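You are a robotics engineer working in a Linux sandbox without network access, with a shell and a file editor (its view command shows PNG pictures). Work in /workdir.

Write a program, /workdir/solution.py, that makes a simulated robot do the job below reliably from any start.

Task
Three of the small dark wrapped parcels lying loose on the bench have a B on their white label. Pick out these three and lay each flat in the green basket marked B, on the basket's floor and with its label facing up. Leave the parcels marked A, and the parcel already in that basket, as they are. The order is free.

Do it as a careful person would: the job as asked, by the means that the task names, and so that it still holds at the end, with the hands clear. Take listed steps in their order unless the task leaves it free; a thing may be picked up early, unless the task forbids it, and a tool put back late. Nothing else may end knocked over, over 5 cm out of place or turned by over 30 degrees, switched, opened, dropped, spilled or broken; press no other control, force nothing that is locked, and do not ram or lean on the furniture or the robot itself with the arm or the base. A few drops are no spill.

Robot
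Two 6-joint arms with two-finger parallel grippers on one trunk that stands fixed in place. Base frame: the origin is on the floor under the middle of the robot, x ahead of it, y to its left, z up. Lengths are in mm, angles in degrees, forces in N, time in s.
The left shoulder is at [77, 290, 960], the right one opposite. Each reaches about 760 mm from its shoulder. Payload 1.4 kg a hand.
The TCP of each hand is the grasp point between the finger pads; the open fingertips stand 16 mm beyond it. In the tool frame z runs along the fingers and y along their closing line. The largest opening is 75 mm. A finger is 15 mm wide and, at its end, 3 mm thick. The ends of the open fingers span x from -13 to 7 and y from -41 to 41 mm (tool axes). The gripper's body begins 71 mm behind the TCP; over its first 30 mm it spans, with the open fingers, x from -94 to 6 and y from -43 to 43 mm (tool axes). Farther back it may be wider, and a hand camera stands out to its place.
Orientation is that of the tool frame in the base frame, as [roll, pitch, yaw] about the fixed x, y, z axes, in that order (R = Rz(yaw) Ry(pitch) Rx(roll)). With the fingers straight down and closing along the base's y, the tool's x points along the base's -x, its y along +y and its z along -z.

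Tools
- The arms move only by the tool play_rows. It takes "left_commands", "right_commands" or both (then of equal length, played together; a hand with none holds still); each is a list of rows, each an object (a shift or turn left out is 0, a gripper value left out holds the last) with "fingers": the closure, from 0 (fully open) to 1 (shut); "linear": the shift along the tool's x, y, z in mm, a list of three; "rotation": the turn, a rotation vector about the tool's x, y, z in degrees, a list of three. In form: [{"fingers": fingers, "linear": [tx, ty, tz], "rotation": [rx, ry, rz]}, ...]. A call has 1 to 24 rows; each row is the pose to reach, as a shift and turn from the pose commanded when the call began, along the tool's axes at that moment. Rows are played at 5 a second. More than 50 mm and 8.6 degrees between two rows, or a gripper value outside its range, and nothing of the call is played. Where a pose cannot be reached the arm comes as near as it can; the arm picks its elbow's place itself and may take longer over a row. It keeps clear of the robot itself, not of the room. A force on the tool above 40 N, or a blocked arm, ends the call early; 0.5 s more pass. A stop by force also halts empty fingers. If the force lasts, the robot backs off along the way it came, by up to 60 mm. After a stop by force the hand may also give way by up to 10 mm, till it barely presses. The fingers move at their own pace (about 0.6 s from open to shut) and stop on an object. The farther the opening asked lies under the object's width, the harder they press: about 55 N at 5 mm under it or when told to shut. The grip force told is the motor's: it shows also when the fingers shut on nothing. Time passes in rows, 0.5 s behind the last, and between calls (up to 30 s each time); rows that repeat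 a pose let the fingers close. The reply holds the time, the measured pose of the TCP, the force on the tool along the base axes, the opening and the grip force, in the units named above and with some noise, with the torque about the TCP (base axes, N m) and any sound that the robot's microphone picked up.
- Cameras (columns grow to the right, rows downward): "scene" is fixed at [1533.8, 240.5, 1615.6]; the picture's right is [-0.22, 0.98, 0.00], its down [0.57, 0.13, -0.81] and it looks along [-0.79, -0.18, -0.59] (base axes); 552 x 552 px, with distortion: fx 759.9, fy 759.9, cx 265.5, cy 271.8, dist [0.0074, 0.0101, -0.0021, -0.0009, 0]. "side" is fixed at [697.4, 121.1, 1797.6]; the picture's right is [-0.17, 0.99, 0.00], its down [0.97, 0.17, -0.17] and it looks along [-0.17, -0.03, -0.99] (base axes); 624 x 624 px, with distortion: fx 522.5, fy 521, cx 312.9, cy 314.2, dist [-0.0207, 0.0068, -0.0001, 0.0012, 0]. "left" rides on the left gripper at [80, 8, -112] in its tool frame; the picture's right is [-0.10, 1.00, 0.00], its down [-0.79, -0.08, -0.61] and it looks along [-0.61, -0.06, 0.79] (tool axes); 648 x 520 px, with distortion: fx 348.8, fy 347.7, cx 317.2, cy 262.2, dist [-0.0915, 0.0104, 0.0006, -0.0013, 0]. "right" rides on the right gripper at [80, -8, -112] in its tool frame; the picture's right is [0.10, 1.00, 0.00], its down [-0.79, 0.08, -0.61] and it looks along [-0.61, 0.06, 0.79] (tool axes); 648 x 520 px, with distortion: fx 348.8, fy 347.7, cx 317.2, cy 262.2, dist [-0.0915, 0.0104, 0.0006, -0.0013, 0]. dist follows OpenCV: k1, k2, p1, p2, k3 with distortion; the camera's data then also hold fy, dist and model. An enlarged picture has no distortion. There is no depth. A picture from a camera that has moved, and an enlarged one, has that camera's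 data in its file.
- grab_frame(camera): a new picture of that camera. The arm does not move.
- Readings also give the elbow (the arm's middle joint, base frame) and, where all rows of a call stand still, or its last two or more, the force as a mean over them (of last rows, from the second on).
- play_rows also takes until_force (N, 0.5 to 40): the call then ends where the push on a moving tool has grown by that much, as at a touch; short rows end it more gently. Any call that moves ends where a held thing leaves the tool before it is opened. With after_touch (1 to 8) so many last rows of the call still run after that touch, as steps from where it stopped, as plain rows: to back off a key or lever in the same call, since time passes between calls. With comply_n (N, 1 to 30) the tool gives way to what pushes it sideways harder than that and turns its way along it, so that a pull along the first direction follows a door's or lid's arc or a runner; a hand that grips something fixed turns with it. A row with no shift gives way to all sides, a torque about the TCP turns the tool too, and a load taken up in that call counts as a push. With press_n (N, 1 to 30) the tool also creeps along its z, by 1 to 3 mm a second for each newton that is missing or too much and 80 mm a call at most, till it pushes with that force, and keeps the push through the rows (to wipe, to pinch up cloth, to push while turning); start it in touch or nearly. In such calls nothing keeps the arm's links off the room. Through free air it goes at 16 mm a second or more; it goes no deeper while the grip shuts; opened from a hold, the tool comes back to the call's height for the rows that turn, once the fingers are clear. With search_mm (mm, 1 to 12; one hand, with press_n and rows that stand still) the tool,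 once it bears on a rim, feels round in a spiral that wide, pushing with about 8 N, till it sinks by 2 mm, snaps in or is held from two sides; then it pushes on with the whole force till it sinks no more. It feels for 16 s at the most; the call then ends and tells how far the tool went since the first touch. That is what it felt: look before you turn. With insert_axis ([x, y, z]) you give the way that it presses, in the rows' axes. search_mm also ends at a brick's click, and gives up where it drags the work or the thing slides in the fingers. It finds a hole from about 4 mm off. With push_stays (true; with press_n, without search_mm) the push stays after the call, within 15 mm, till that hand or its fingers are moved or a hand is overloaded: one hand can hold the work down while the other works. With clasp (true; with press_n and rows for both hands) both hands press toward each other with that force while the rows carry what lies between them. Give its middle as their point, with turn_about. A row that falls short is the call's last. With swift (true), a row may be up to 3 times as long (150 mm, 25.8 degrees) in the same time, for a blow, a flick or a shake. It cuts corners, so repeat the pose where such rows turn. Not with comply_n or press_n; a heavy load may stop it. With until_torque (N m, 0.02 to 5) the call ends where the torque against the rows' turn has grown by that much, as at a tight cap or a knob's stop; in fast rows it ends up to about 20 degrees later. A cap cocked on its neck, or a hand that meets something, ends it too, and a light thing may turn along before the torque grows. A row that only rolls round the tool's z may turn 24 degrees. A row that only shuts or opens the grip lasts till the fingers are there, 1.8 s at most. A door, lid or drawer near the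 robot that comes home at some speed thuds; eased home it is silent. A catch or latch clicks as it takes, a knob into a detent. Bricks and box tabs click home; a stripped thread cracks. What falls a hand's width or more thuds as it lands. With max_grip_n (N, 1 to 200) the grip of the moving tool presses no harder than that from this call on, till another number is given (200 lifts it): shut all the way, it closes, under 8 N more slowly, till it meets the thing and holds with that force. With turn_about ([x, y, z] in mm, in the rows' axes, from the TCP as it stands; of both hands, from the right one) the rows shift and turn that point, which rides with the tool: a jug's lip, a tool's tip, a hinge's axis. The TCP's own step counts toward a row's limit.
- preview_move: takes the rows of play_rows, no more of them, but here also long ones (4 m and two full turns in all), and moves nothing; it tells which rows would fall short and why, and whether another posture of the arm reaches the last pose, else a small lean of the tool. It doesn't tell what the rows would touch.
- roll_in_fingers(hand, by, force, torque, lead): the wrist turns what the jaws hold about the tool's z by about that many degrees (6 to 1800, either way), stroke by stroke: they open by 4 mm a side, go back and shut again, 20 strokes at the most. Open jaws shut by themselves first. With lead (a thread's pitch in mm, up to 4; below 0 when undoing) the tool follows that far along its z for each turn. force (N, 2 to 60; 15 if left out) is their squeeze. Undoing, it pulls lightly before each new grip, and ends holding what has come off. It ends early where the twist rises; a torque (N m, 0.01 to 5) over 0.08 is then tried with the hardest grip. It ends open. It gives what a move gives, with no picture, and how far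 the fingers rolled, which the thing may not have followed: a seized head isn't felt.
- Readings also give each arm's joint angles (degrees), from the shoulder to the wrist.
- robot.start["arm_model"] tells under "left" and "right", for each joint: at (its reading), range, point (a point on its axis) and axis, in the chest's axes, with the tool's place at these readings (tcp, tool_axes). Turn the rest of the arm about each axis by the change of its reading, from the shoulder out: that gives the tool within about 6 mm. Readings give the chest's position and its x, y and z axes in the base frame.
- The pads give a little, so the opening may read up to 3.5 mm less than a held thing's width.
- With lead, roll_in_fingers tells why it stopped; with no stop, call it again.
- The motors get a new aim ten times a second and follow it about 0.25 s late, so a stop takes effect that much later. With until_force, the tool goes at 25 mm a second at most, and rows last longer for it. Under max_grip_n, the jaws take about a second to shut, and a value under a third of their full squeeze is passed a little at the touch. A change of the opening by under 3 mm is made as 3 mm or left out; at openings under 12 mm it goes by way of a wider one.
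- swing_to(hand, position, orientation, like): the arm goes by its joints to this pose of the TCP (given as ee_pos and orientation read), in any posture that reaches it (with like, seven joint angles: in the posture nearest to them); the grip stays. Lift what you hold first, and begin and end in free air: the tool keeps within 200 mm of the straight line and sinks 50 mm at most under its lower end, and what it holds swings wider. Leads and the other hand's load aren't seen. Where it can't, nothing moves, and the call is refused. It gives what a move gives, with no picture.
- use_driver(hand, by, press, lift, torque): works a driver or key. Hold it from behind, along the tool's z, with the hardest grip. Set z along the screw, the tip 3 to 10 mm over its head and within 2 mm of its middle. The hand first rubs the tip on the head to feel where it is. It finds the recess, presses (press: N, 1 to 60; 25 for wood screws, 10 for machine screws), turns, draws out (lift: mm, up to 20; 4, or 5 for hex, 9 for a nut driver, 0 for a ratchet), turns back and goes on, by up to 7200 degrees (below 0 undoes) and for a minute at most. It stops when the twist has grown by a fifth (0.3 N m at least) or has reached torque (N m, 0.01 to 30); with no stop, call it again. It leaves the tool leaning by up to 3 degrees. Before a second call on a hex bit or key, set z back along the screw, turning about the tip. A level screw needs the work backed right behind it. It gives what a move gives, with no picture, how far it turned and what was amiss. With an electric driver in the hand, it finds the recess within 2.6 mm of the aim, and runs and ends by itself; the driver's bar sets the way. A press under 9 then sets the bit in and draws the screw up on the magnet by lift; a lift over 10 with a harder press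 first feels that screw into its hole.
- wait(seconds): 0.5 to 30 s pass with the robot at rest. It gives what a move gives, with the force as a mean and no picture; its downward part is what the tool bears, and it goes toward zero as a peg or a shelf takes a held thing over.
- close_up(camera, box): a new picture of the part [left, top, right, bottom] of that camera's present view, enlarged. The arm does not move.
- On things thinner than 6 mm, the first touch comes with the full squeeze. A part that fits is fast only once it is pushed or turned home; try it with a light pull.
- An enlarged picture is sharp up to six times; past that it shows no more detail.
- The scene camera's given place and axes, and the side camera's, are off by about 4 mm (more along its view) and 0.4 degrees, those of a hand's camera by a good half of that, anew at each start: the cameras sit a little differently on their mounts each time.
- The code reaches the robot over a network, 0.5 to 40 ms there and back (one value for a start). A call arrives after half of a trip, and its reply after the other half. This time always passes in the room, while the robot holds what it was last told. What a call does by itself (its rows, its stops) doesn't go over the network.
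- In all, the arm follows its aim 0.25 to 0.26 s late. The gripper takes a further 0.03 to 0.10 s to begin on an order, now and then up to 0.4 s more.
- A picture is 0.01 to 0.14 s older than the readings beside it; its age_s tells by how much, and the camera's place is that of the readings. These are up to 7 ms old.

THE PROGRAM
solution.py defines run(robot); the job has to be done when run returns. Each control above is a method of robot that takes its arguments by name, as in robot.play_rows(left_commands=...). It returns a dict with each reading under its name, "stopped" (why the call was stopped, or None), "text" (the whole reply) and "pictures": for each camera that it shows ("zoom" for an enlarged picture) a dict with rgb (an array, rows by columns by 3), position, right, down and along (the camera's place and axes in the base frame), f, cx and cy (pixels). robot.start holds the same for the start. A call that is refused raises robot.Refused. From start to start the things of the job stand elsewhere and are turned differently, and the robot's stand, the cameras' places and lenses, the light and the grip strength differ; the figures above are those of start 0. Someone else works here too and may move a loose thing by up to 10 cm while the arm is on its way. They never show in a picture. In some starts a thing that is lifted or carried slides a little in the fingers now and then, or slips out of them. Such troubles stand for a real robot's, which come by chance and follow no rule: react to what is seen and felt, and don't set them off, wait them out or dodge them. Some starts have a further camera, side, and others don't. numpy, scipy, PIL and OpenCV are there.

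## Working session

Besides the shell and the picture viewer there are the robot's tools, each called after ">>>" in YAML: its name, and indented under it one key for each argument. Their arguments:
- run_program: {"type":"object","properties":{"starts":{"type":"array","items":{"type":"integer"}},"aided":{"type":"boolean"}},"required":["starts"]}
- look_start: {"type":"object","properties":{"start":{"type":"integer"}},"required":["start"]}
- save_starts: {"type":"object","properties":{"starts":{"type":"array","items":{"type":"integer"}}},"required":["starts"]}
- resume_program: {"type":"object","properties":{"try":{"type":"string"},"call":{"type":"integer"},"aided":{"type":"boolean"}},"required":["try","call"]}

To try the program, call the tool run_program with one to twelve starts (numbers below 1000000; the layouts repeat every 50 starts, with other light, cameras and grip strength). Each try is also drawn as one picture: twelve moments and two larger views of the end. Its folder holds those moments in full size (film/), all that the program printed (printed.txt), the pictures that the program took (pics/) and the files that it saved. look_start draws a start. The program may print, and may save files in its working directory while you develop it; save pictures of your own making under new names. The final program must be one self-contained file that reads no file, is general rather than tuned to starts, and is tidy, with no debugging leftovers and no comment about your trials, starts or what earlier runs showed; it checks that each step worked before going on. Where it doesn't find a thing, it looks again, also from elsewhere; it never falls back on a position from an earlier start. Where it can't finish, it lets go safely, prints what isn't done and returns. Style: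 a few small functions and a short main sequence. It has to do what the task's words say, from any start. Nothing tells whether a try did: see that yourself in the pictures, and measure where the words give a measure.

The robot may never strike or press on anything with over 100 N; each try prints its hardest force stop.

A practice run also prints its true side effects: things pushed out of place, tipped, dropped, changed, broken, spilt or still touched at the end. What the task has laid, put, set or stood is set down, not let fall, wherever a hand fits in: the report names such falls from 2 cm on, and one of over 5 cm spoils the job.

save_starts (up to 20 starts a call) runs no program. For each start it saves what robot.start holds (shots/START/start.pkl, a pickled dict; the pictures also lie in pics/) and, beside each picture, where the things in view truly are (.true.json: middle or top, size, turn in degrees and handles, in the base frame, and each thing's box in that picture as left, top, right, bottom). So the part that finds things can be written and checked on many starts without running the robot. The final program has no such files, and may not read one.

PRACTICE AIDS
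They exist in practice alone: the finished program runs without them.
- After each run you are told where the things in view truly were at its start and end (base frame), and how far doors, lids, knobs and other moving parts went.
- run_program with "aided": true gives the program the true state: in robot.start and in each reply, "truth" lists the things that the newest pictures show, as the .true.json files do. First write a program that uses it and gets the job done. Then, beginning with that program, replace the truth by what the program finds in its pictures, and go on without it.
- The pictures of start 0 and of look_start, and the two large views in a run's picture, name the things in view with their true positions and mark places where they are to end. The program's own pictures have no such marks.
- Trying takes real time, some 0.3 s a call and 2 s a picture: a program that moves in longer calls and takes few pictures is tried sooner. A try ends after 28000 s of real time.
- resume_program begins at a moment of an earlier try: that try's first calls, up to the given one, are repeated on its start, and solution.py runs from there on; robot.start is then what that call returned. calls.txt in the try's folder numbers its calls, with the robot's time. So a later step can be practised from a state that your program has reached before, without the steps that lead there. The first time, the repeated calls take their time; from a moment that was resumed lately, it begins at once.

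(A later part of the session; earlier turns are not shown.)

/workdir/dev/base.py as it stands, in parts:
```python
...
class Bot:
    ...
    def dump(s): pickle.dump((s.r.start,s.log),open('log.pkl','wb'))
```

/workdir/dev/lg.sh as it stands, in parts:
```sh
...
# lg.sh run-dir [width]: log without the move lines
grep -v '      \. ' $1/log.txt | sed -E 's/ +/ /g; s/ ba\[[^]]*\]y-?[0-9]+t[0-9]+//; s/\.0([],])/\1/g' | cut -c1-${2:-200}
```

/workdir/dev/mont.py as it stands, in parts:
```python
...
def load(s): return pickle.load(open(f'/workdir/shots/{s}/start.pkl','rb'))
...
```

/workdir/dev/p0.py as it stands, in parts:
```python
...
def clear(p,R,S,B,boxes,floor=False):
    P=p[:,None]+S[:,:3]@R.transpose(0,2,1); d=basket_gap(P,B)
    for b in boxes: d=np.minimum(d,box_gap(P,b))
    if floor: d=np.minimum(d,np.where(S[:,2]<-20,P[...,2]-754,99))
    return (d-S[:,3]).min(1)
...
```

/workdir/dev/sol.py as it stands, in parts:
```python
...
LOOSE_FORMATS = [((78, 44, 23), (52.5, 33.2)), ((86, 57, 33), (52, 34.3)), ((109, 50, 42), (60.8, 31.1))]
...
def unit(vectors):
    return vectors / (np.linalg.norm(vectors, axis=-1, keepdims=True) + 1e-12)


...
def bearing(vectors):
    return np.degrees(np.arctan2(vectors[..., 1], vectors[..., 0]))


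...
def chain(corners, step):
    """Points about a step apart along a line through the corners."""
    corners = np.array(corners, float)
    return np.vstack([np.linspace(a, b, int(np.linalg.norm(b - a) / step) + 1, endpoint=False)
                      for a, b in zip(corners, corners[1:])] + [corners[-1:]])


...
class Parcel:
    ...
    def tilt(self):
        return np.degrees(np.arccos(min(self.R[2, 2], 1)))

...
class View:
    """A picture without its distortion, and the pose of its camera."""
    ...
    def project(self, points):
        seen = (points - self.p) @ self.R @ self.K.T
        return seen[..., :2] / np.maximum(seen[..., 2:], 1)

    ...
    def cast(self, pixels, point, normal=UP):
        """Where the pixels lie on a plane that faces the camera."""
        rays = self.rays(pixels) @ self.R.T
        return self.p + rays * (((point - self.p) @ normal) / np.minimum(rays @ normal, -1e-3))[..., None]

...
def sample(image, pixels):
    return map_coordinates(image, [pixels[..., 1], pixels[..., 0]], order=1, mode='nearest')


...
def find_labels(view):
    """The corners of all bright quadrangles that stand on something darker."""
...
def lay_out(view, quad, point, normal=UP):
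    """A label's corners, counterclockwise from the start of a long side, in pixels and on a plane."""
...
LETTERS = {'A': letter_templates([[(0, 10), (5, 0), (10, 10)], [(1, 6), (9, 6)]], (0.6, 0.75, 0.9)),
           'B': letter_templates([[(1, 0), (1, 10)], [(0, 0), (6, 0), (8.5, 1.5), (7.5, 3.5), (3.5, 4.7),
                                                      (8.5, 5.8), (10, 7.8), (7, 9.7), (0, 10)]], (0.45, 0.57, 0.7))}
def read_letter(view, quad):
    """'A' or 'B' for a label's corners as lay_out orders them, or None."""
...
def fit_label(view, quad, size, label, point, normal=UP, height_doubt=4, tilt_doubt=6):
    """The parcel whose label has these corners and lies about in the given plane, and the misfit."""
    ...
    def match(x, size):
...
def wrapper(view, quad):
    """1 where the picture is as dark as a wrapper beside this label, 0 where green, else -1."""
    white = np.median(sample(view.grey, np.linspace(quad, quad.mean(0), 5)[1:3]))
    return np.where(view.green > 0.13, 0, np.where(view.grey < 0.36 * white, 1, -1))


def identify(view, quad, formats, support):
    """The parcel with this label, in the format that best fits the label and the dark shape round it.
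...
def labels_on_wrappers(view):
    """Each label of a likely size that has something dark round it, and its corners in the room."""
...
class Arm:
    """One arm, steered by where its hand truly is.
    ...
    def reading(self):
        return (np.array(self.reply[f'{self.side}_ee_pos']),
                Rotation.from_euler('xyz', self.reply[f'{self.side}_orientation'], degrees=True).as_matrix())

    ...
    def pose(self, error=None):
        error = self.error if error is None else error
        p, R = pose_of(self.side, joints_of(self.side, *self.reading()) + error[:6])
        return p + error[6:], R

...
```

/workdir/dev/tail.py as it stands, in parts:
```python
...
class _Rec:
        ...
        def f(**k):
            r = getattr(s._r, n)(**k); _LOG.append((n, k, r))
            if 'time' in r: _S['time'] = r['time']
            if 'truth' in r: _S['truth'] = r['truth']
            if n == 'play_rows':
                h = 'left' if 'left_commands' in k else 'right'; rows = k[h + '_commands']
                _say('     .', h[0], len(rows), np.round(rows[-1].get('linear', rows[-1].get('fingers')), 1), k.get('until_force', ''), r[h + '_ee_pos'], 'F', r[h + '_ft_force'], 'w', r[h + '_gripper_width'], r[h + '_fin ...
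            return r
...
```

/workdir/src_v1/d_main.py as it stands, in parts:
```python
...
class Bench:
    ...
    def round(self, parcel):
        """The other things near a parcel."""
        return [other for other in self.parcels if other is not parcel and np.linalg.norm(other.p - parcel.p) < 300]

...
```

View /workdir/dev/v1.png

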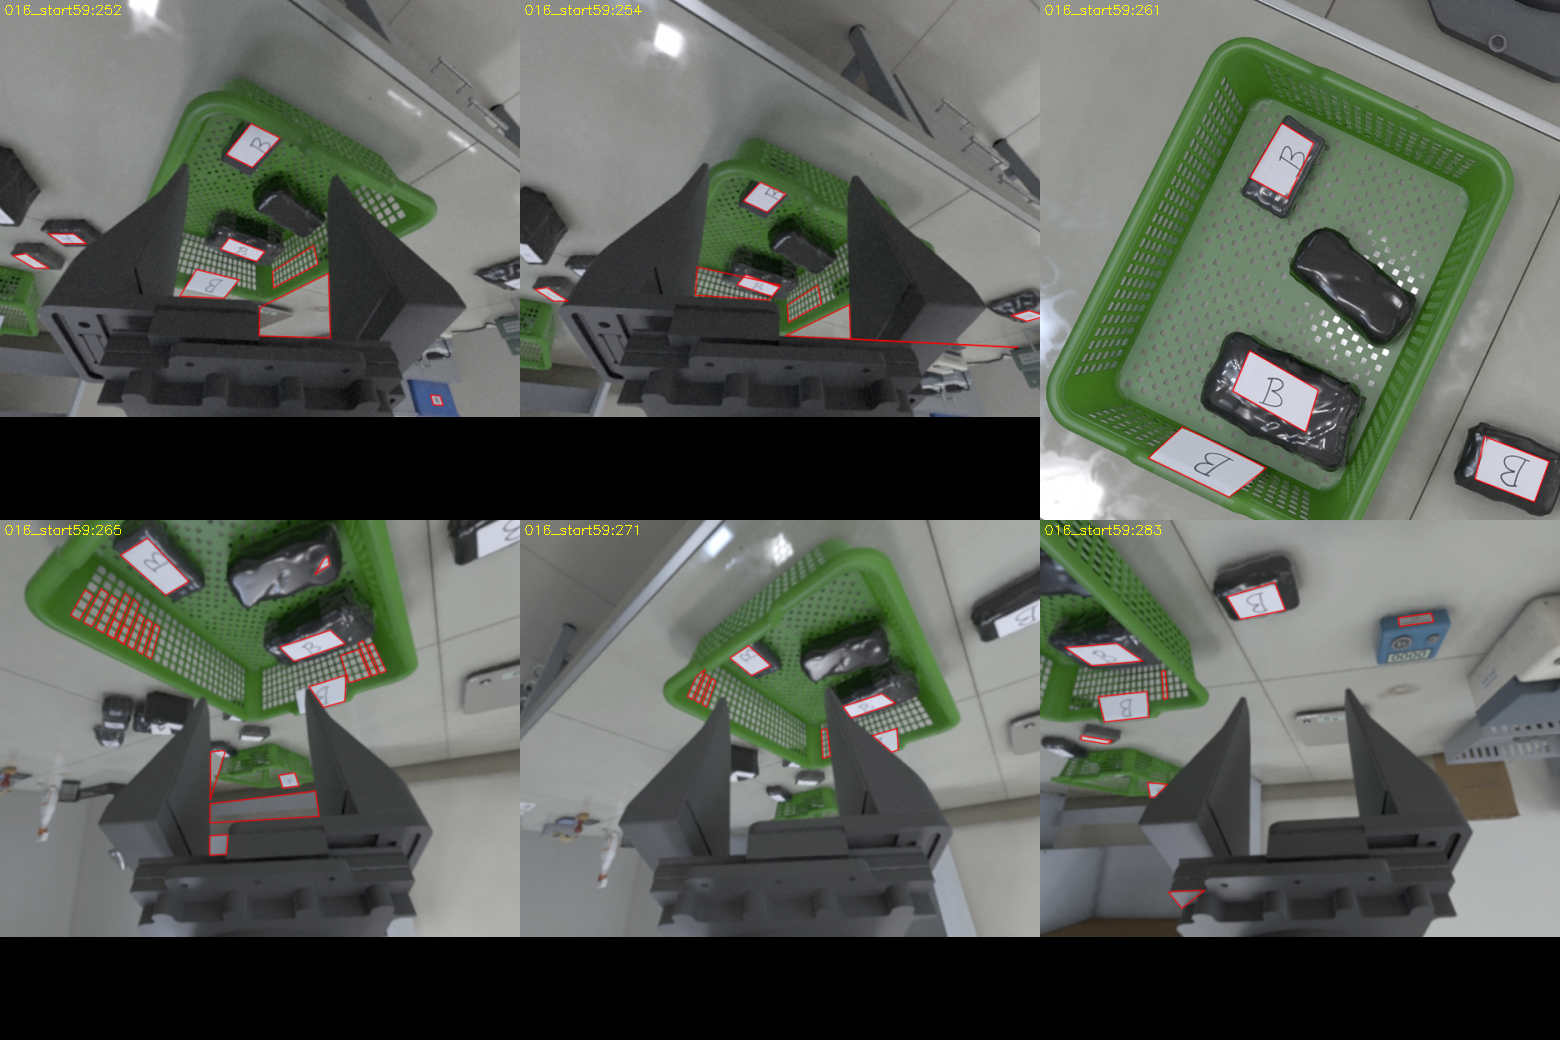

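```bash
cd /workdir/dev && cat > t_why.py <<'E'
# t_why.py run:call ... : why each label of a picture is or is not taken
import sys,pickle,re; sys.path.insert(0,'/workdir')
import numpy as np,cv2,sol as S
np.set_printoptions(suppress=True,precision=1,linewidth=200)
num=lambda s:np.array([float(x) for x in re.findall(r'-?\d+\.?\d*',s)])
cache={}
def view_of(run,call):
    if run not in cache: cache[run]=(pickle.load(open(f'/workdir/runs/{run}/log.pkl','rb'))[1],open(f'/workdir/runs/{run}/log.txt').read().split('\n'))
    L,T=cache[run]; name,p=list(L[call-1][2]['pictures'].items())[0]; v=S.View(p)
    if name in('left','right'):
        l=[l for l in T if re.match(rf' *{call} +\d+ look ',l)][0]; err=num(l.split('err')[1].split('agree')[0])
        rep=[r for n,k,r in L[:call] if name+'_ee_pos' in r][-1]
        class R: start=rep
        arm=S.Arm(R,name); arm.error=err; p0,R0=arm.reading(); m,ax=(v.p-p0)@R0,R0.T@v.R; p1,R1=arm.pose(); v.p,v.R=p1+R1@m,R1@ax
    return v
def scores(view,quad):
    out={}
    keep=dict(S.LETTERS)
    warp = cv2.getPerspectiveTransform(np.float32(quad), np.float32([(-4, 68), (106, 68), (106, -4), (-4, -4)]))
    patch = cv2.warpPerspective(view.grey, warp, (102, 64))
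    paper = cv2.morphologyEx(patch, cv2.MORPH_CLOSE, np.ones((11, 11), np.uint8))
    ink = cv2.resize(1 - patch / (paper + 1), None, fx=0.5, fy=0.5, interpolation=cv2.INTER_AREA)
    ink = cv2.GaussianBlur(np.pad(np.maximum(ink - np.median(ink), 0), 8), (0, 0), 0.8)
    return {l: round(float(max(cv2.matchTemplate(ink, t, cv2.TM_CCOEFF_NORMED).max() for t in ts)),2) for l, ts in S.LETTERS.items()},patch
if __name__=='__main__':
    P=[]
    for a in sys.argv[1:]:
        run,c=a.split(':'); v=view_of(run,int(c)); ok=[q.mean(0) for q,_ in S.labels_on_wrappers(v)]
        for q in S.find_labels(v):
            q,co=S.lay_out(v,q,785*S.UP); sides=np.linalg.norm(co-np.roll(co,1,0),axis=1)
            if sides.min()>15 and sides.max()<95 and co[0,0]<800:
                sc,patch=scores(v,q); on=any(np.allclose(q.mean(0),o) for o in ok)
                if on or sc['B']>.6:
                    fits=[S.fit_label(v,q,s,l,(753+s[2])*S.UP) for s,l in S.LOOSE_FORMATS]; P.append(patch)
                    print(a,co.mean(0),sides,'px',int(cv2.contourArea(np.float32(q))),'on' if on else 'OFF',sc,[(round(m,1),round(f.tilt())) for f,m in fits])
    P+=[0*P[0]]*(-len(P)%8); cv2.imwrite('v2.png',cv2.resize(np.vstack([np.hstack(P[i:i+8]) for i in range(0,len(P),8)]),None,fx=1.6,fy=1.6))
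E
OMP_NUM_THREADS=1 python t_why.py 016_start59:{205,252,254,261,265,268,271,274,283,288} | sed 's/np.float64//g'
```

```text
016_start59:205 [536.9 -71.7 785. ] [31.9 53.1 32.2 50.8] px 2536 on {'A': 0.68, 'B': 0.88} [((3.5), 2), ((3.4), 4), ((4.8), 12)]
016_start59:205 [736.2  -2.3 785. ] [43.3 75.3 40.5 69.1] px 1460 on {'A': 0.67, 'B': 0.84} [((19.3), 5), ((17.4), 6), ((10.7), 7)]
016_start59:252 [740.2  21.2 785. ] [41.8 75.7 41.4 71.6] px 757 on {'A': 0.6, 'B': 0.77} [((11.9), 10), ((10.3), 10), ((3.5), 10)]
016_start59:252 [534.2 -78.4 785. ] [33.4 50.5 33.2 48. ] px 1855 on {'A': 0.7, 'B': 0.71} [((2.9), 4), ((2.5), 3), ((3.6), 15)]
016_start59:254 [745.   24.7 785. ] [42.4 76.7 43.  72.1] px 674 on {'A': 0.57, 'B': 0.82} [((12.0), 10), ((10.4), 9), ((3.6), 10)]
016_start59:254 [539.4 -78.1 785. ] [34.1 39.  33.6 37.2] px 1024 on {'A': 0.66, 'B': 0.61} [((3.1), 14), ((3.9), 14), ((4.8), 21)]
016_start59:261 [545.2 -72.5 785. ] [36.2 51.1 31.8 52.9] px 3592 on {'A': 0.65, 'B': 0.83} [((6.7), 15), ((6.5), 10), ((8.6), 32)]
016_start59:261 [693.5 206.4 785. ] [34.7 51.1 34.3 55.9] px 4113 on {'A': 0.56, 'B': 0.89} [((8.7), 7), ((7.8), 11), ((10.8), 27)]
016_start59:261 [718.1   6.6 785. ] [35.2 68.5 35.1 65.4] px 5070 on {'A': 0.61, 'B': 0.87} [((35.0), 5), ((34.8), 14), ((19.1), 3)]
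016_start59:265 [737.6  -2.7 785. ] [44.  75.5 40.6 69.2] px 1513 on {'A': 0.67, 'B': 0.83} [((19.4), 5), ((17.5), 6), ((10.9), 7)]
016_start59:265 [537.9 -71.7 785. ] [32.4 53.  31.9 50.8] px 2675 OFF {'A': 0.67, 'B': 0.88} [((3.4), 2), ((3.4), 4), ((4.8), 13)]
016_start59:268 [736.4  17.  785. ] [41.1 74.4 40.5 70.3] px 1137 on {'A': 0.69, 'B': 0.83} [((13.4), 11), ((11.8), 11), ((4.2), 12)]
016_start59:271 [538.3 -70.6 785. ] [32.  42.4 32.3 44. ] px 938 OFF {'A': 0.61, 'B': 0.72} [((3.7), 9), ((5.8), 8), ((6.2), 19)]
016_start59:271 [737.8   1.  785. ] [43.9 74.8 41.4 61.8] px 912 on {'A': 0.69, 'B': 0.82} [((17.5), 3), ((16.0), 2), ((9.8), 8)]
016_start59:274 [534.1 -77.9 785. ] [33.1 51.5 32.9 49.7] px 1878 on {'A': 0.7, 'B': 0.74} [((2.1), 1), ((2.3), 2), ((3.2), 14)]
016_start59:274 [737.3  16.8 785. ] [41.  73.2 41.7 70.3] px 761 on {'A': 0.67, 'B': 0.82} [((12.6), 11), ((11.1), 10), ((3.2), 12)]
016_start59:283 [732.4 -14.7 785. ] [41.6 75.3 41.  67.8] px 1627 on {'A': 0.61, 'B': 0.83} [((18.2), 4), ((15.8), 5), ((12.2), 4)]
016_start59:283 [689.1 207.  785. ] [33.4 53.4 38.2 53.2] px 2033 on {'A': 0.55, 'B': 0.85} [((4.7), 5), ((4.0), 2), ((6.2), 19)]
016_start59:288 [742.5  21.1 785. ] [42.2 76.1 42.8 72.1] px 818 on {'A': 0.64, 'B': 0.84} [((12.1), 10), ((10.3), 9), ((3.5), 10)]
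016_start59:288 [534.5 -78.7 785. ] [33.4 51.2 33.1 48.4] px 2049 on {'A': 0.69, 'B': 0.71} [((2.9), 3), ((2.9), 2), ((3.8), 14)][ WARN:0@5.380] global loadsave.cpp:1063 imwrite_ Unsupported depth image for selected encoder is fallbacked to CV_8U.
```

View /workdir/dev/v2.png

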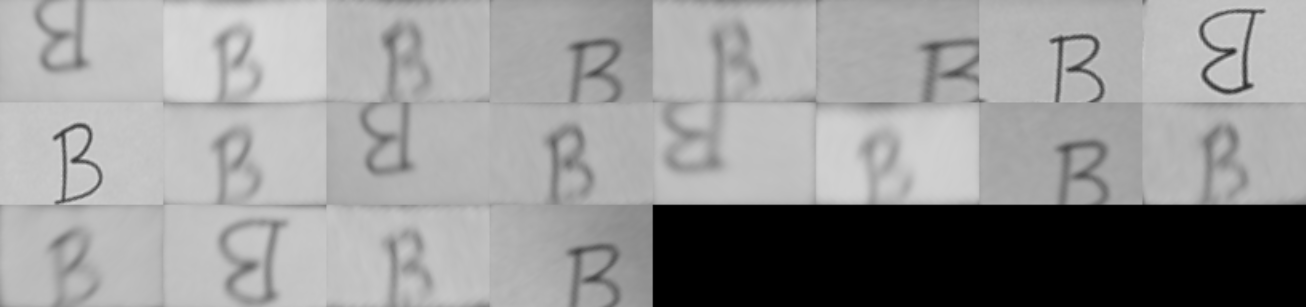

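```bash
cd /workdir/dev && cat > t_set.py <<'E'
# t_set.py runs... : every label-like quad of the pictures that were read, with the truth -> set_<run>.pkl
import sys,pickle,re,os; sys.path.insert(0,'/workdir')
import numpy as np,cv2,sol as S,t_why as W
N={'8 by 4 by 2 cm boxed parcel':0,'9 by 6 by 3 cm bundled parcel':1,'11 by 5 by 4 cm bundled parcel':2,'13 by 7 by 5 cm bundled parcel':3}; H=(23,33,42,48)
os.makedirs('set',exist_ok=True)
for run in sys.argv[1:]:
    run=os.path.basename(run); W.cache.clear(); W.view_of(run,1); L,T=W.cache[run]; out=[]
    for c in sorted({int(l.split()[0]) for l in T if re.match(r' *\d+ +\d+ note ',l)}):
        v=W.view_of(run,c); name=list(L[c-1][2]['pictures'])[0]; tr=L[c-1][2].get('truth',[])
        if name=='zoom': name=L[c-1][1]['camera']
        quads=[]
        for q in S.find_labels(v):
            q,co=S.lay_out(v,q,785*S.UP); sides=np.linalg.norm(co-np.roll(co,1,0),axis=1)
            if sides.min()>12 and sides.max()<110: quads.append(q)
        out.append(dict(run=run,call=c,cam=name,view=v,quads=quads,truth=tr))
        v.grey=v.grey.astype(np.uint8); v.green=v.green.astype(np.float16)
    pickle.dump(out,open(f'set/{run}.pkl','wb')); print(run,len(out),end='; ',flush=True)
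E
export OMP_NUM_THREADS=1; (python t_set.py ../runs/014_* ../runs/016_start5{0,1,3,6} > s1.txt 2>&1 &  python t_set.py ../runs/015_* ../runs/016_start{57,58,59,60} > s2.txt 2>&1; wait); cat s1.txt s2.txt; du -sh set; python - <<'E'
import pickle,sys; sys.path.insert(0,'/workdir/dev')
d=pickle.load(open('/workdir/dev/set/016_start59.pkl','rb'))
for t in d[1]['truth'][:12]: print({k:v for k,v in t.items() if k!='handles'})
E
```

```text
Traceback (most recent call last):
  File "/workdir/dev/t_set.py", line 7, in <module>
    run=os.path.basename(run); W.cache.clear(); W.view_of(run,1); L,T=W.cache[run]; out=[]
                                                ~~~~~~~~~^^^^^^^
  File "/workdir/dev/t_why.py", line 9, in view_of
    L,T=cache[run]; name,p=list(L[call-1][2]['pictures'].items())[0]; v=S.View(p)
                           ~~~~~~~~~~~~~~~~~~~~~~~~~~~~~~~~~~~~~~^^^
IndexError: list index out of range
Traceback (most recent call last):
  File "/workdir/dev/t_set.py", line 7, in <module>
    run=os.path.basename(run); W.cache.clear(); W.view_of(run,1); L,T=W.cache[run]; out=[]
                                                ~~~~~~~~~^^^^^^^
  File "/workdir/dev/t_why.py", line 9, in view_of
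    L,T=cache[run]; name,p=list(L[call-1][2]['pictures'].items())[0]; v=S.View(p)
                           ~~~~~~~~~~~~~~~~~~~~~~~~~~~~~~~~~~~~~~^^^
IndexError: list index out of range
4.0K	setTraceback (most recent call last):
  File "<stdin>", line 2, in <module>
FileNotFoundError: [Errno 2] No such file or directory: '/workdir/dev/set/016_start59.pkl'
```

```bash
cd /workdir && awk '$1>=188 && $1<=194 || $1>=205 && $1<=212 || $1>=244 && $1<=251' runs/016_start60/log.txt | grep -v -E 'survey|note|look|handle_next' | sed -E 's/ +/ /g' | cut -c1-150; grep -h -A0 -E 'plan_slide| slide ' runs/0{09,14,15}_*/log.txt runs/016_start5*/log.txt | sed -E 's/ +/ /g; s/ ba\[[^]]*\]y-?[0-9]+t[0-9]+//; s/\.0([],])/\1/g' | cut -c1-130
```

```text
 188 344 plan_slide [ 714. -323.2 804.4] -> [ 561.9 -324.4 804.4] [-97.3 5.7 35. ] [3s]
 189 352 . r 3 1.0 [626.2, -308.1, 918.2] F [0.9, -0.4, -0.2] w 0.0 5.1 
 190 355 . r 14 [-6.7 6.9 7.3] [634.8, -299.2, 901.8] F [4.0, 1.9, -0.5] w 0.0 5.2 
 191 358 . r 8 [ 12.8 0.2 110. ] [696.3, -307.9, 822.9] F [-13.4, 0.5, 1.5] w 0.0 5.2 
 192 360 . r 8 [ 6.6 -14.9 51.6] [727.7, -310.1, 801.7] F [-7.9, -0.4, 5.1] w 0.0 4.5 
 193 365 . r 22 [ -25.1 -123.5 -82.2] [561.6, -310.5, 763.7] F [4.4, 1.1, -1.9] w 0.0 5.2 
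 194 367 . r 8 [ -6.1 29.1 -42.1] [558.8, -310.5, 811.5] F [1.7, 0.1, -3.5] w 0.0 5.0 
 194 367 slide 8 [551.0, -142.0, 765.0]y-5t0 ba[638.0, -68.0, 800.0]y-91t0 9 [750.0, 173.0, 767.0]y127t0 11[727.0, -325.0, 771.0]y-130t0 11[788.0, -42
 205 381 plan_slide [ 733.3 -329.9 804.4] -> [ 573.3 -317.8 804.4] [-0.7 51. -0.6] [3s]
 206 389 . r 3 1.0 [645.6, -314.7, 915.3] F [-1.9, -0.1, -1.0] w 0.0 10.5 
 207 390 . r 4 [-73. -5.6 51.3] [733.8, -320.7, 923.8] F [-9.7, 0.4, -0.3] w 0.0 10.0 
 208 392 . r 7 [77.1 4.5 47.2] [732.5, -321.7, 830.1] F [-6.2, 0.5, 0.9] w 0.0 10.6 
 209 393 . r 1 [ 2.9 -1. 3.8] [734.7, -322.5, 826.7] F [-7.6, -0.1, 0.3] w 0.0 10.3 
 210 395 . r 8 [41.6 2.7 32.3] [746.0, -326.6, 795.6] F [-7.6, -0.1, 2.4] w 0.0 10.3 
 211 400 . r 23 [ 101. 12.3 -123.2] [598.5, -315.0, 794.9] F [5.5, 0.1, 1.2] w 0.0 10.8 
 212 402 . r 8 [-40.7 -2.9 -33.7] [572.2, -313.1, 814.0] F [-1.1, 0.1, -2.6] w 0.0 10.4 
 212 402 slide 8 [551.0, -142.0, 765.0]y-5t0 ba[638.0, -68.0, 800.0]y-91t0 9 [750.0, 173.0, 767.0]y127t0 11[556.0, -309.0, 771.0]y-130t0 11[788.0, -42
 244 451 plan_slide [744.6 168.8 796.4] -> [584.6 241. 796.4] [-30. 55. 19.2] 
 245 457 . l 3 1.0 [663.9, 182.4, 931.7] F [-1.0, 0.5, 0.4] w 0.0 19.1 
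 246 459 . l 5 [-51.2 -39.8 55.4] [728.7, 130.7, 930.1] F [-14.0, 4.3, -1.4] w 0.0 19.3 
 247 461 . l 7 [90. -5.7 53.7] [745.2, 156.7, 829.8] F [-9.1, 2.0, 1.1] w 0.0 19.1 
 248 463 . l 8 [ 45.2 -12.1 30. ] [760.8, 160.0, 802.3] F [-5.8, 1.3, 4.5] w 0.0 19.2 
 249 468 . l 24 [ 89.8 -13. -139.5] [603.4, 234.6, 770.8] F [5.1, -1.2, -2.4] w 0.0 18.9 
 250 469 . l 1 [ 3.8 -0.5 -5.8] [597.1, 237.7, 770.8] F [4.4, -1.6, -2.1] w 0.0 19.0 
 251 471 . l 8 [-42.4 20.3 -29.2] [592.7, 239.9, 819.6] F [3.4, -1.1, -3.5] w 0.0 18.8 
 251 471 slide 8 [551.0, -142.0, 765.0]y-5t0 ba[638.0, -68.0, 800.0]y-91t0 9 [757.0, 175.0, 767.0]y117t0 11[635.0, -102.0, 775.0]y-89t0 [23s]
 88 131 plan_slide [699.9 299.9 799.4] -> [561.2 294.7 799.4] [ 90.6 6.1 -30.3] 
--
 95 151 slide 8 [563, 18, 765]y179t0 9 [573, 291, 767]y-115t0 11[640, -59, 775]y-97t0 [27s]
--
 73 110 plan_slide [749.8 172.5 794.7] -> [589.8 244.9 794.7] [ 14.5 55. -25.1] 
--
 81 131 slide 8 [550, -34, 765]y171t0 9 [581, 229, 767]y126t0 11[640, -107, 775]y-97t0 [30s]
--
 75 120 plan_slide [689.4 229.8 800.2] -> [560.5 263.7 800.2] [ 84.9 6. -29.1] 
--
 82 141 slide 8 [631, 78, 765]y-93t0 9 [585, 263, 767]y84t0 11[569, -13, 775]y178t0 [28s]
--
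 72 118 plan_slide [685.3 210.2 797.2] -> [555.5 227. 797.2] [ 86.4 5. -30.7] 
--
 79 139 slide 8 [562, 8, 765]y174t0 9 [584, 223, 767]y-85t0 11[563, -81, 775]y177t0 [25s]
--
 89 135 plan_slide [715.2 273.4 795.5] -> [559.1 271.1 795.5] [-98.2 5. 35. ] 
--
 97 157 slide 8 [571, -66, 765]y179t0 9 [576, 268, 767]y137t0 11[636, -58, 775]y89t0 [26s]
--
 95 146 plan_slide [648.2 114.1 796.8] -> [543.4 164.6 796.8] [ 76.5 6.4 -27.4] 
--
 103 166 slide 8 [540, -17, 765]y-112t0 9 [554, 159, 767]y-1t0 11[485, -117, 775]y18t0 [25s]
--
 71 108 plan_slide [ 547.2 -183. 805.5] -> [ 544.1 -219.5 805.5] [-79.2 5. 15.1] 
--
 78 128 slide 8 [458, 26, 765]y-93t0 9 [463, -69, 770]y165t0 11[550, -223, 771]y179t0 11[688, -375, 779]y-143t18 8 [792, -234, 761
--
 153 267 plan_slide [694.3 299.4 799.4] -> [549.5 398.6 799.4] [ 94.7 6.4 -29.1] 
--
 159 282 !! slide the fingers did not come to rest on the parcel 8 [570, 251, 762]y102t0 9 [670, 344, 767]y-114t0 11[630, -62, 775
--
 91 143 plan_slide [689.3 234.8 799.4] -> [560.4 268.8 799.4] [ 90.1 5. -29.2] 
--
 99 165 slide 8 [644, 84, 765]y-86t0 9 [582, 264, 767]y80t0 11[563, -12, 775]y-172t0 [26s]
--
 42 68 plan_slide [605.5 132.4 799.8] -> [555.7 233.4 799.8] [ 78.1 5. -18.7] 
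--
 49 89 slide 8 [509, 103, 762]y-5t0 9 [567, 228, 767]y59t0 11[567, -122, 775]y10t0 [26s]
--
 83 144 plan_slide [506.7 106.5 789.3] -> [510.5 138.5 789.3] [53.8 5.1 -5.3] 
--
 91 163 slide 8 [509, 124, 762]y-3t0 9 [616, -22, 770]y-77t0 11[567, -123, 775]y10t0 [21s]
```

```bash
cd /workdir/dev && python - <<'E'
s=open('t_why.py').read()
s=s.replace("""def view_of(run,call):
    if run not in cache: cache[run]=(pickle.load(open(f'/workdir/runs/{run}/log.pkl','rb'))[1],open(f'/workdir/runs/{run}/log.txt').read().split('\\n'))
    L,T=cache[run];""","""def load(run):
    if run not in cache: cache[run]=(pickle.load(open(f'/workdir/runs/{run}/log.pkl','rb'))[1],open(f'/workdir/runs/{run}/log.txt').read().split('\\n'))
    return cache[run]
def view_of(run,call):
    L,T=load(run);""")
open('t_why.py','w').write(s)
s=open('t_set.py').read().replace("W.view_of(run,1); L,T=W.cache[run]","L,T=W.load(run)")
open('t_set.py','w').write(s)
E
export OMP_NUM_THREADS=1; (python t_set.py ../runs/014_* ../runs/016_start5{0,1,3,6} > s1.txt 2>&1 &  python t_set.py ../runs/015_* ../runs/016_start{57,58,59,60} > s2.txt 2>&1; wait); cat s1.txt s2.txt; du -sh set; python - <<'E'
import pickle,sys; sys.path.insert(0,'/workdir/dev')
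d=pickle.load(open('/workdir/dev/set/016_start59.pkl','rb'))
for t in d[1]['truth'][:9]: print({k:v for k,v in t.items() if k!='handles'})
E
```

```text
014_start13 58; 014_start14 12; 014_start15 15; 014_start16 25; 014_start17 17; 014_start18 16; 014_start19 17; 014_start20 20; 014_start21 15; 014_start22 7; 014_start23 16; 014_start24 20; 016_start50 37; 016_start51 51; 016_start53 36; 016_start56 17; 015_start13 12; 015_start22 15; 015_start25 13; 015_start26 11; 015_start27 13; 015_start28 14; 015_start29 12; 015_start5 12; 015_start52 15; 015_start54 12; 015_start61 12; 015_start66 17; 016_start57 26; 016_start58 66; 016_start59 172; 016_start60 43; 802M	set
{'name': '8 by 4 by 2 cm boxed parcel', 'centre': [535.0, 309.0, 762.0], 'size': [78.0, 44.0, 23.0], 'yaw': 107.0, 'tilt': 0, 'foot_top_z': [750.0, 773.0]}
{'name': 'basket', 'centre': [640.0, -20.0, 800.0], 'size': [269.0, 342.0, 100.0], 'yaw': -90.0, 'tilt': 0, 'foot_top_z': [750.0, 850.0]}
{'name': '9 by 6 by 3 cm bundled parcel', 'centre': [695.0, 207.0, 767.0], 'size': [86.0, 57.0, 33.0], 'yaw': -85.0, 'tilt': 0, 'foot_top_z': [750.0, 783.0]}
{'name': '11 by 5 by 4 cm bundled parcel', 'centre': [570.0, -357.0, 771.0], 'size': [109.0, 50.0, 42.0], 'yaw': 87.0, 'tilt': 0, 'foot_top_z': [750.0, 792.0]}
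{'name': 'unsealed soft mailer', 'centre': [570.0, 568.0, 765.0], 'size': [151.0, 95.0, 30.0], 'yaw': -90.0, 'tilt': 0, 'foot_top_z': [750.0, 780.0]}
```

```bash
cd /workdir/dev && cat > t_feat.py <<'E'
# features of every quad in the set -> feat_<k>.pkl
import sys,pickle,glob; sys.path.insert(0,'/workdir')
import numpy as np,cv2,sol as S
N={'8 by 4 by 2 cm boxed parcel':0,'9 by 6 by 3 cm bundled parcel':1,'11 by 5 by 4 cm bundled parcel':2,'13 by 7 by 5 cm bundled parcel':3}; H=(23,33,42,48)
k=int(sys.argv[1]); out=[]
for f in sorted(glob.glob('set/*.pkl'))[k::2]:
    D=pickle.load(open(f,'rb')); B=[t['centre'] for d in D for t in d['truth'] if t['name']=='basket' and t['centre'][0]<700][0]
    for d in D:
        v=d['view']; v.grey=v.grey.astype(np.float32); v.green=v.green.astype(np.float32)
        for q in d['quads']:
            q,co=S.lay_out(v,q,785*S.UP); sides=np.linalg.norm(co-np.roll(co,1,0),axis=1)
            if not(sides.min()>20 and sides.max()<95): continue
            kind='false'; t0=None
            for t in d['truth']:
                if 'parcel' in t['name'] and 'counter' not in t['name'] and 'scale' not in t['name']:
                    top=np.array([*t['centre'][:2],t['foot_top_z'][1]]); 
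                    if np.linalg.norm(v.cast(q,top).mean(0)-top)<24 and t['tilt']<30: kind=N.get(t['name'],'A'); t0=t
            if kind=='false' and np.linalg.norm(v.cast(q,802*S.UP).mean(0)-(B[0]+85,B[1]+36,802))<28: kind=3
            white=np.median(S.sample(v.grey,np.linspace(q,q.mean(0),5)[1:3]))
            wider=co+4*S.unit(co-co.mean(0)); ring=v.project(S.chain([*wider,wider[0]],5))
            e=dict(run=d['run'],call=d['call'],cam=d['cam'],kind=kind,mid=co.mean(0)-np.r_[B[:2],0],sides=sides,px=cv2.contourArea(np.float32(q)),g=S.sample(v.grey,ring)/white,gr=S.sample(v.green,ring),
                   on=np.mean(S.sample(S.wrapper(v,q).astype(float),ring)>0),truth=t0)
            warp=cv2.getPerspectiveTransform(np.float32(q),np.float32([(0,72),(110,72),(110,0),(0,0)])); e['patch']=cv2.warpPerspective(v.grey,warp,(110,72))
            e['letter']=S.read_letter(v,q) if e['on']>0.1 or kind!='false' or np.mean(e['g']<.6)>.3 else '-'
            if kind in(0,1,2):
                sup=754 if t0['foot_top_z'][0]>752 else 750; s,l=S.LOOSE_FORMATS[kind]
                f_,m=S.fit_label(v,q,s,l,(sup+s[2]-1)*S.UP); e['misfit'],e['tilt'],e['inside']=m,f_.tilt(),sup==754
                e['dyaw']=(S.bearing(f_.R[:,0])-t0['yaw']+90)%180-90
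                r=S.identify(v,q,S.LOOSE_FORMATS,sup); e['id']=[x[0] for x in S.LOOSE_FORMATS].index(r.size) if r else None
            out.append(e)
pickle.dump(out,open(f'feat_{k}.pkl','wb'))
E
export OMP_NUM_THREADS=1; time (python t_feat.py 0 & python t_feat.py 1; wait); python - <<'E'
import pickle,numpy as np,collections as C
np.set_printoptions(suppress=True,precision=2,linewidth=200)
F=sum((pickle.load(open(f'/workdir/dev/feat_{k}.pkl','rb')) for k in (0,1)),[])
for cam in (('left','right'),('scene',),('side',)):
  for kind in (0,1,2,3,'A','false'):
    E=[e for e in F if e['cam'] in cam and e['kind']==kind]
    if not E: continue
    print(cam[0],kind,len(E),'on',np.mean([e['on']>.45 for e in E]).round(2),dict(C.Counter(e['letter'] for e in E)),end=' ')
    if kind in(0,1,2):
        E=[e for e in E if e['on']>.45 and e['letter']=='B']
        print('id',dict(C.Counter(e['id'] for e in E)),'misfit',np.percentile([e['misfit'] for e in E],(50,90,97)),'tilt',np.percentile([e['tilt'] for e in E],(50,90,97)),end='')
    print()
E
```

```text
left 0 208 on 0.88 {'B': 154, None: 54} id {0: 106, 1: 24, 2: 5} misfit [2.33 3.18 3.55] tilt [1.92 4.   4.34]
left 1 199 on 0.95 {'B': 181, None: 18} id {1: 169, 2: 5, 0: 3} misfit [1.48 2.46 3.83] tilt [1.11 1.88 2.93]
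left 2 179 on 0.98 {'B': 162, None: 17} id {2: 159, 1: 2} misfit [0.83 1.49 2.14] tilt [0.94 1.6  2.2 ]
left 3 258 on 0.99 {'B': 205, None: 52, 'A': 1} 
left A 351 on 0.93 {None: 167, 'A': 184} 
left false 387 on 0.37 {None: 320, '-': 6, 'A': 60, 'B': 1} 
scene 0 106 on 1.0 {'B': 105, None: 1} id {0: 82, 1: 15, 2: 8} misfit [2.23 3.03 3.54] tilt [2.26 3.49 3.94]
scene 1 122 on 1.0 {'B': 122} id {1: 116, 0: 6} misfit [1.11 1.9  2.12] tilt [0.71 1.57 1.84]
scene 2 150 on 1.0 {'B': 150} id {2: 146, 0: 4} misfit [1.29 2.23 2.74] tilt [0.74 1.98 2.27]
scene 3 188 on 1.0 {'B': 185, None: 3} 
scene A 2 on 1.0 {'A': 2} 
scene false 155 on 0.33 {'B': 103, 'A': 46, None: 6} 
side 0 20 on 0.95 {None: 1, 'B': 19} id {0: 8, 1: 10} misfit [5.64 6.68 6.72] tilt [ 9.17 15.26 15.36]
side 1 37 on 1.0 {'B': 37} id {1: 37} misfit [7.77 8.19 8.25] tilt [10.69 11.09 11.18]
side 2 14 on 1.0 {'B': 14} id {2: 14} misfit [1.42 1.71 2.01] tilt [2.14 2.8  2.82]
side 3 30 on 1.0 {'B': 27, None: 3} 
side A 1 on 1.0 {'A': 1} 
side false 90 on 0.72 {'B': 23, 'A': 50, None: 17} 
real	2m21.185s
user	4m1.613s
sys	0m1.124s
```

```bash
cd /workdir/dev && cat > feat.py <<'E'
import pickle,numpy as np,collections as C,cv2,sys
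sys.path.insert(0,'/workdir'); import sol as S
np.set_printoptions(suppress=True,precision=2,linewidth=200)
F=sum((pickle.load(open(f'/workdir/dev/feat_{k}.pkl','rb')) for k in (0,1)),[])
def show(E,txt=lambda e:'',cols=12,name='v2.png'):
    P=[]
    for e in E:
        p=np.clip(e['patch']*220/np.percentile(e['patch'],80),0,255).astype(np.uint8); p=np.pad(p,((0,14),(0,4))); cv2.putText(p,txt(e),(1,83),0,.36,255,1); P.append(p)
    P+=[0*P[0]]*(-len(P)%cols); cv2.imwrite('/workdir/dev/'+name,np.vstack([np.hstack(P[i:i+cols]) for i in range(0,len(P),cols)]))
E
python - <<'E'
import sys; sys.path.insert(0,'/workdir/dev')
from feat import *
H=[e for e in F if e['cam'] in('left','right')]
for lo,hi in((0,700),(700,1200),(1200,2000),(2000,3000),(3000,1e5)):
    for k in (0,1,2):
        E=[e for e in H if e['kind']==k and lo<=e['px']<hi]
        print(lo,k,len(E),'on',sum(e['on']>.45 for e in E),'B',sum(e['letter']=='B' for e in E),'id',sum(e['id']==k for e in E),end=' | ')
    print()
E=[e for e in H if e['kind'] in(0,1,2) and e['letter']!='B' and e['px']>900][:48]
show(E,lambda e:f"{e['run'][9:]}:{e['call']} k{e['kind']} {e['px']:.0f}")
print([(e['run'][9:],e['call'],e['kind'],e['id'],int(e['px']),e['inside'],e['sides'].round().tolist()[:2]) for e in H if e['kind'] in(0,1,2) and e['id']!=e['kind'] and e['px']>2000 and e['letter']=='B' and e['on']>.45])
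E
```

```text
0 0 17 on 15 B 5 id 14 | 0 1 25 on 20 B 9 id 16 | 0 2 19 on 18 B 7 id 12 | 
700 0 44 on 36 B 21 id 17 | 700 1 48 on 47 B 46 id 40 | 700 2 38 on 37 B 34 id 37 | 
1200 0 94 on 89 B 78 id 68 | 1200 1 57 on 55 B 57 id 57 | 1200 2 27 on 26 B 26 id 25 | 
2000 0 41 on 31 B 38 id 25 | 2000 1 60 on 59 B 60 id 60 | 2000 2 92 on 92 B 92 id 92 | 
3000 0 12 on 12 B 12 id 11 | 3000 1 9 on 9 B 9 id 9 | 3000 2 3 on 3 B 3 id 3 | 
[('61', 47, 0, 1, 4035, False, [31.0, 50.0]), ('59', 205, 0, 1, 2536, True, [32.0, 53.0]), ('59', 495, 0, 1, 2603, True, [32.0, 53.0]), ('59', 555, 0, 1, 2616, True, [32.0, 53.0]), ('51', 204, 0, 1, 2841, True, [33.0, 50.0]), ('58', 16, 0, 2, 2012, False, [32.0, 49.0]), ('58', 128, 0, 1, 2339, True, [34.0, 50.0]), ('58', 207, 0, 1, 2271, True, [34.0, 50.0]), ('58', 288, 0, 1, 2247, True, [34.0, 50.0])]
```

View /workdir/dev/v2.png

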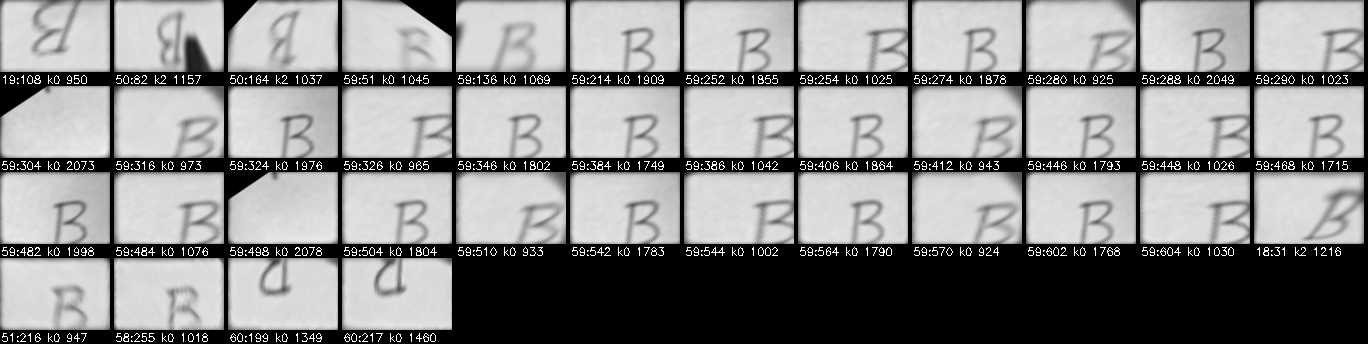

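```bash
cd /workdir/dev && cat > t_let2.py <<'E'
from feat import *
def sc(patch,m,LET):
    patch=patch[m:72-m,m:110-m]
    paper=cv2.morphologyEx(patch,cv2.MORPH_CLOSE,np.ones((11,11),np.uint8))
    ink=cv2.resize(1-patch/(paper+1),None,fx=.5,fy=.5,interpolation=cv2.INTER_AREA)
    ink=cv2.GaussianBlur(np.pad(np.maximum(ink-np.median(ink),0),8),(0,0),.8)
    return [max(cv2.matchTemplate(ink,t,cv2.TM_CCOEFF_NORMED).max() for t in LET[l]) for l in 'AB']
Bs=[e for e in F if e['kind'] in(0,1,2) and e['px']>800 and not(e['run'][-2:]=='59' and e['call']>300)]
As=[e for e in F if e['kind']=='A' or (e['kind']=='false' and e['letter']=='A')][::2]
Ns=[e for e in F if e['kind']=='false' and e['letter'] is None and e['on']>.3]
for m in map(int,sys.argv[1:]):
    for name,E in(('B0',[e for e in Bs if e['kind']==0]),('B12',[e for e in Bs if e['kind']>0][::3]),('A',As),('none',Ns)):
        s=np.array([sc(e['patch'],m,S.LETTERS) for e in E]); d=s[:,1]-s[:,0]
        print(m,name,len(E),'B',np.percentile(s[:,1],(2,10,50,90,100)),'B-A',np.percentile(d,(2,10,50,90,100)),'asB',np.mean((s[:,1]>.72)&(d>.05)).round(3),'asA',np.mean((s[:,0]>.72)&(d<-.05)).round(3))
E
export OMP_NUM_THREADS=1; (python t_let2.py 4 0 > s1.txt & python t_let2.py 2 > s2.txt; wait); cat s1.txt s2.txt; python - <<'E'
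import sys; sys.path.insert(0,'/workdir/dev')
from feat import *
T=[e for e in F if e['kind'] in(0,1,2) and e['letter']=='B']
X=[e for e in F if e['kind']=='false' and e['letter']=='B']
print(C.Counter((tuple((e['mid'][:2]/30).round()*30),e['on']>.45) for e in X).most_common(12))
for th in(.36,.45,.55):
  for name,f in(('frac',lambda e:np.mean((e['g']<th)&(e['gr']<=.13))),):
    sign=[e for e in X if e['on']<.45]
    print(th,name,'true',np.percentile([f(e) for e in T],(0,1,3,10,50)),'sign',np.percentile([f(e) for e in sign],(50,90,97,100)))
E
```

```text
4 B0 262 B [0.65 0.76 0.83 0.86 0.9 ] B-A [-0.03  0.07  0.14  0.18  0.27] asB 0.935 asA 0.0
4 B12 205 B [0.8  0.85 0.9  0.92 0.93] B-A [0.17 0.22 0.28 0.35 0.39] asB 0.99 asA 0.0
4 A 255 B [0.31 0.48 0.61 0.67 0.78] B-A [-0.3  -0.27 -0.21 -0.02  0.11] asB 0.0 asA 0.694
4 none 182 B [0.29 0.33 0.47 0.59 0.76] B-A [-0.12 -0.09 -0.01  0.09  0.16] asB 0.0 asA 0.0
0 B0 262 B [0.63 0.78 0.86 0.89 0.91] B-A [0.05 0.19 0.24 0.27 0.31] asB 0.943 asA 0.0
0 B12 205 B [0.7  0.82 0.87 0.89 0.92] B-A [0.18 0.22 0.28 0.35 0.38] asB 0.976 asA 0.0
0 A 255 B [0.27 0.3  0.53 0.64 0.69] B-A [-0.3  -0.25 -0.16  0.09  0.13] asB 0.0 asA 0.486
0 none 182 B [0.26 0.28 0.37 0.53 0.7 ] B-A [-0.08 -0.04  0.04  0.14  0.18] asB 0.0 asA 0.0
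2 B0 262 B [0.64 0.83 0.86 0.88 0.89] B-A [-0.    0.15  0.19  0.22  0.29] asB 0.958 asA 0.0
2 B12 205 B [0.77 0.85 0.89 0.92 0.93] B-A [0.17 0.23 0.28 0.35 0.4 ] asB 0.985 asA 0.0
2 A 255 B [0.28 0.36 0.59 0.66 0.77] B-A [-0.3  -0.27 -0.19  0.02  0.13] asB 0.0 asA 0.592
2 none 182 B [0.26 0.3  0.41 0.57 0.76] B-A [-0.1  -0.07  0.02  0.13  0.19] asB 0.0 asA 0.0
[(((np.float64(120.0), np.float64(-0.0)), np.False_), 59), (((np.float64(120.0), np.float64(-30.0)), np.False_), 18), (((np.float64(150.0), np.float64(-0.0)), np.False_), 17), (((np.float64(150.0), np.float64(30.0)), np.False_), 11), (((np.float64(150.0), np.float64(-30.0)), np.False_), 8), (((np.float64(180.0), np.float64(30.0)), np.False_), 3), (((np.float64(180.0), np.float64(-0.0)), np.False_), 3), (((np.float64(120.0), np.float64(0.0)), np.True_), 2), (((np.float64(120.0), np.float64(60.0)), np.False_), 2), (((np.float64(120.0), np.float64(60.0)), np.True_), 2), (((np.float64(-120.0), np.float64(360.0)), np.True_), 1), (((np.float64(270.0), np.float64(90.0)), np.False_), 1)]
0.36 frac true [0.19 0.37 0.44 0.51 0.79] sign [0.29 0.36 0.39 0.45]
0.45 frac true [0.19 0.45 0.49 0.59 0.85] sign [0.3  0.36 0.41 0.45]
0.55 frac true [0.19 0.46 0.51 0.61 0.91] sign [0.3  0.37 0.44 0.47]
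```

```bash
cd /workdir/dev
cat > t_mask.py <<'E'
import sys; sys.path.insert(0,'/workdir')
import numpy as np,cv2,sol as S,t_why as W
ims=[]
for a in sys.argv[1:]:
    run,c=a.split(':'); v=W.view_of(run,int(c)); p=list(W.load(run)[0][int(c)-1][2]['pictures'].values())[0]
    im=cv2.undistort(p['rgb'],v.K,np.array(p['dist'],float)); dark=(v.grey<.5*np.percentile(v.grey,80))&(v.green<.13)
    m=np.dstack([dark*255,(v.green>=.13)*160,0*dark]).astype(np.uint8); im=(255*(im/255.)**.7).astype(np.uint8)
    im=np.vstack([im[:300,130:520],m[:300,130:520]]).copy(); cv2.putText(im,a,(4,14),0,.45,(255,255,0),1); ims.append(im)
cv2.imwrite('v1.png',np.hstack(ims)[...,::-1])
E
OMP_NUM_THREADS=1 python t_mask.py 016_start51:71 016_start57:149 016_start58:71 016_start59:75
```

```text
(no output)
```

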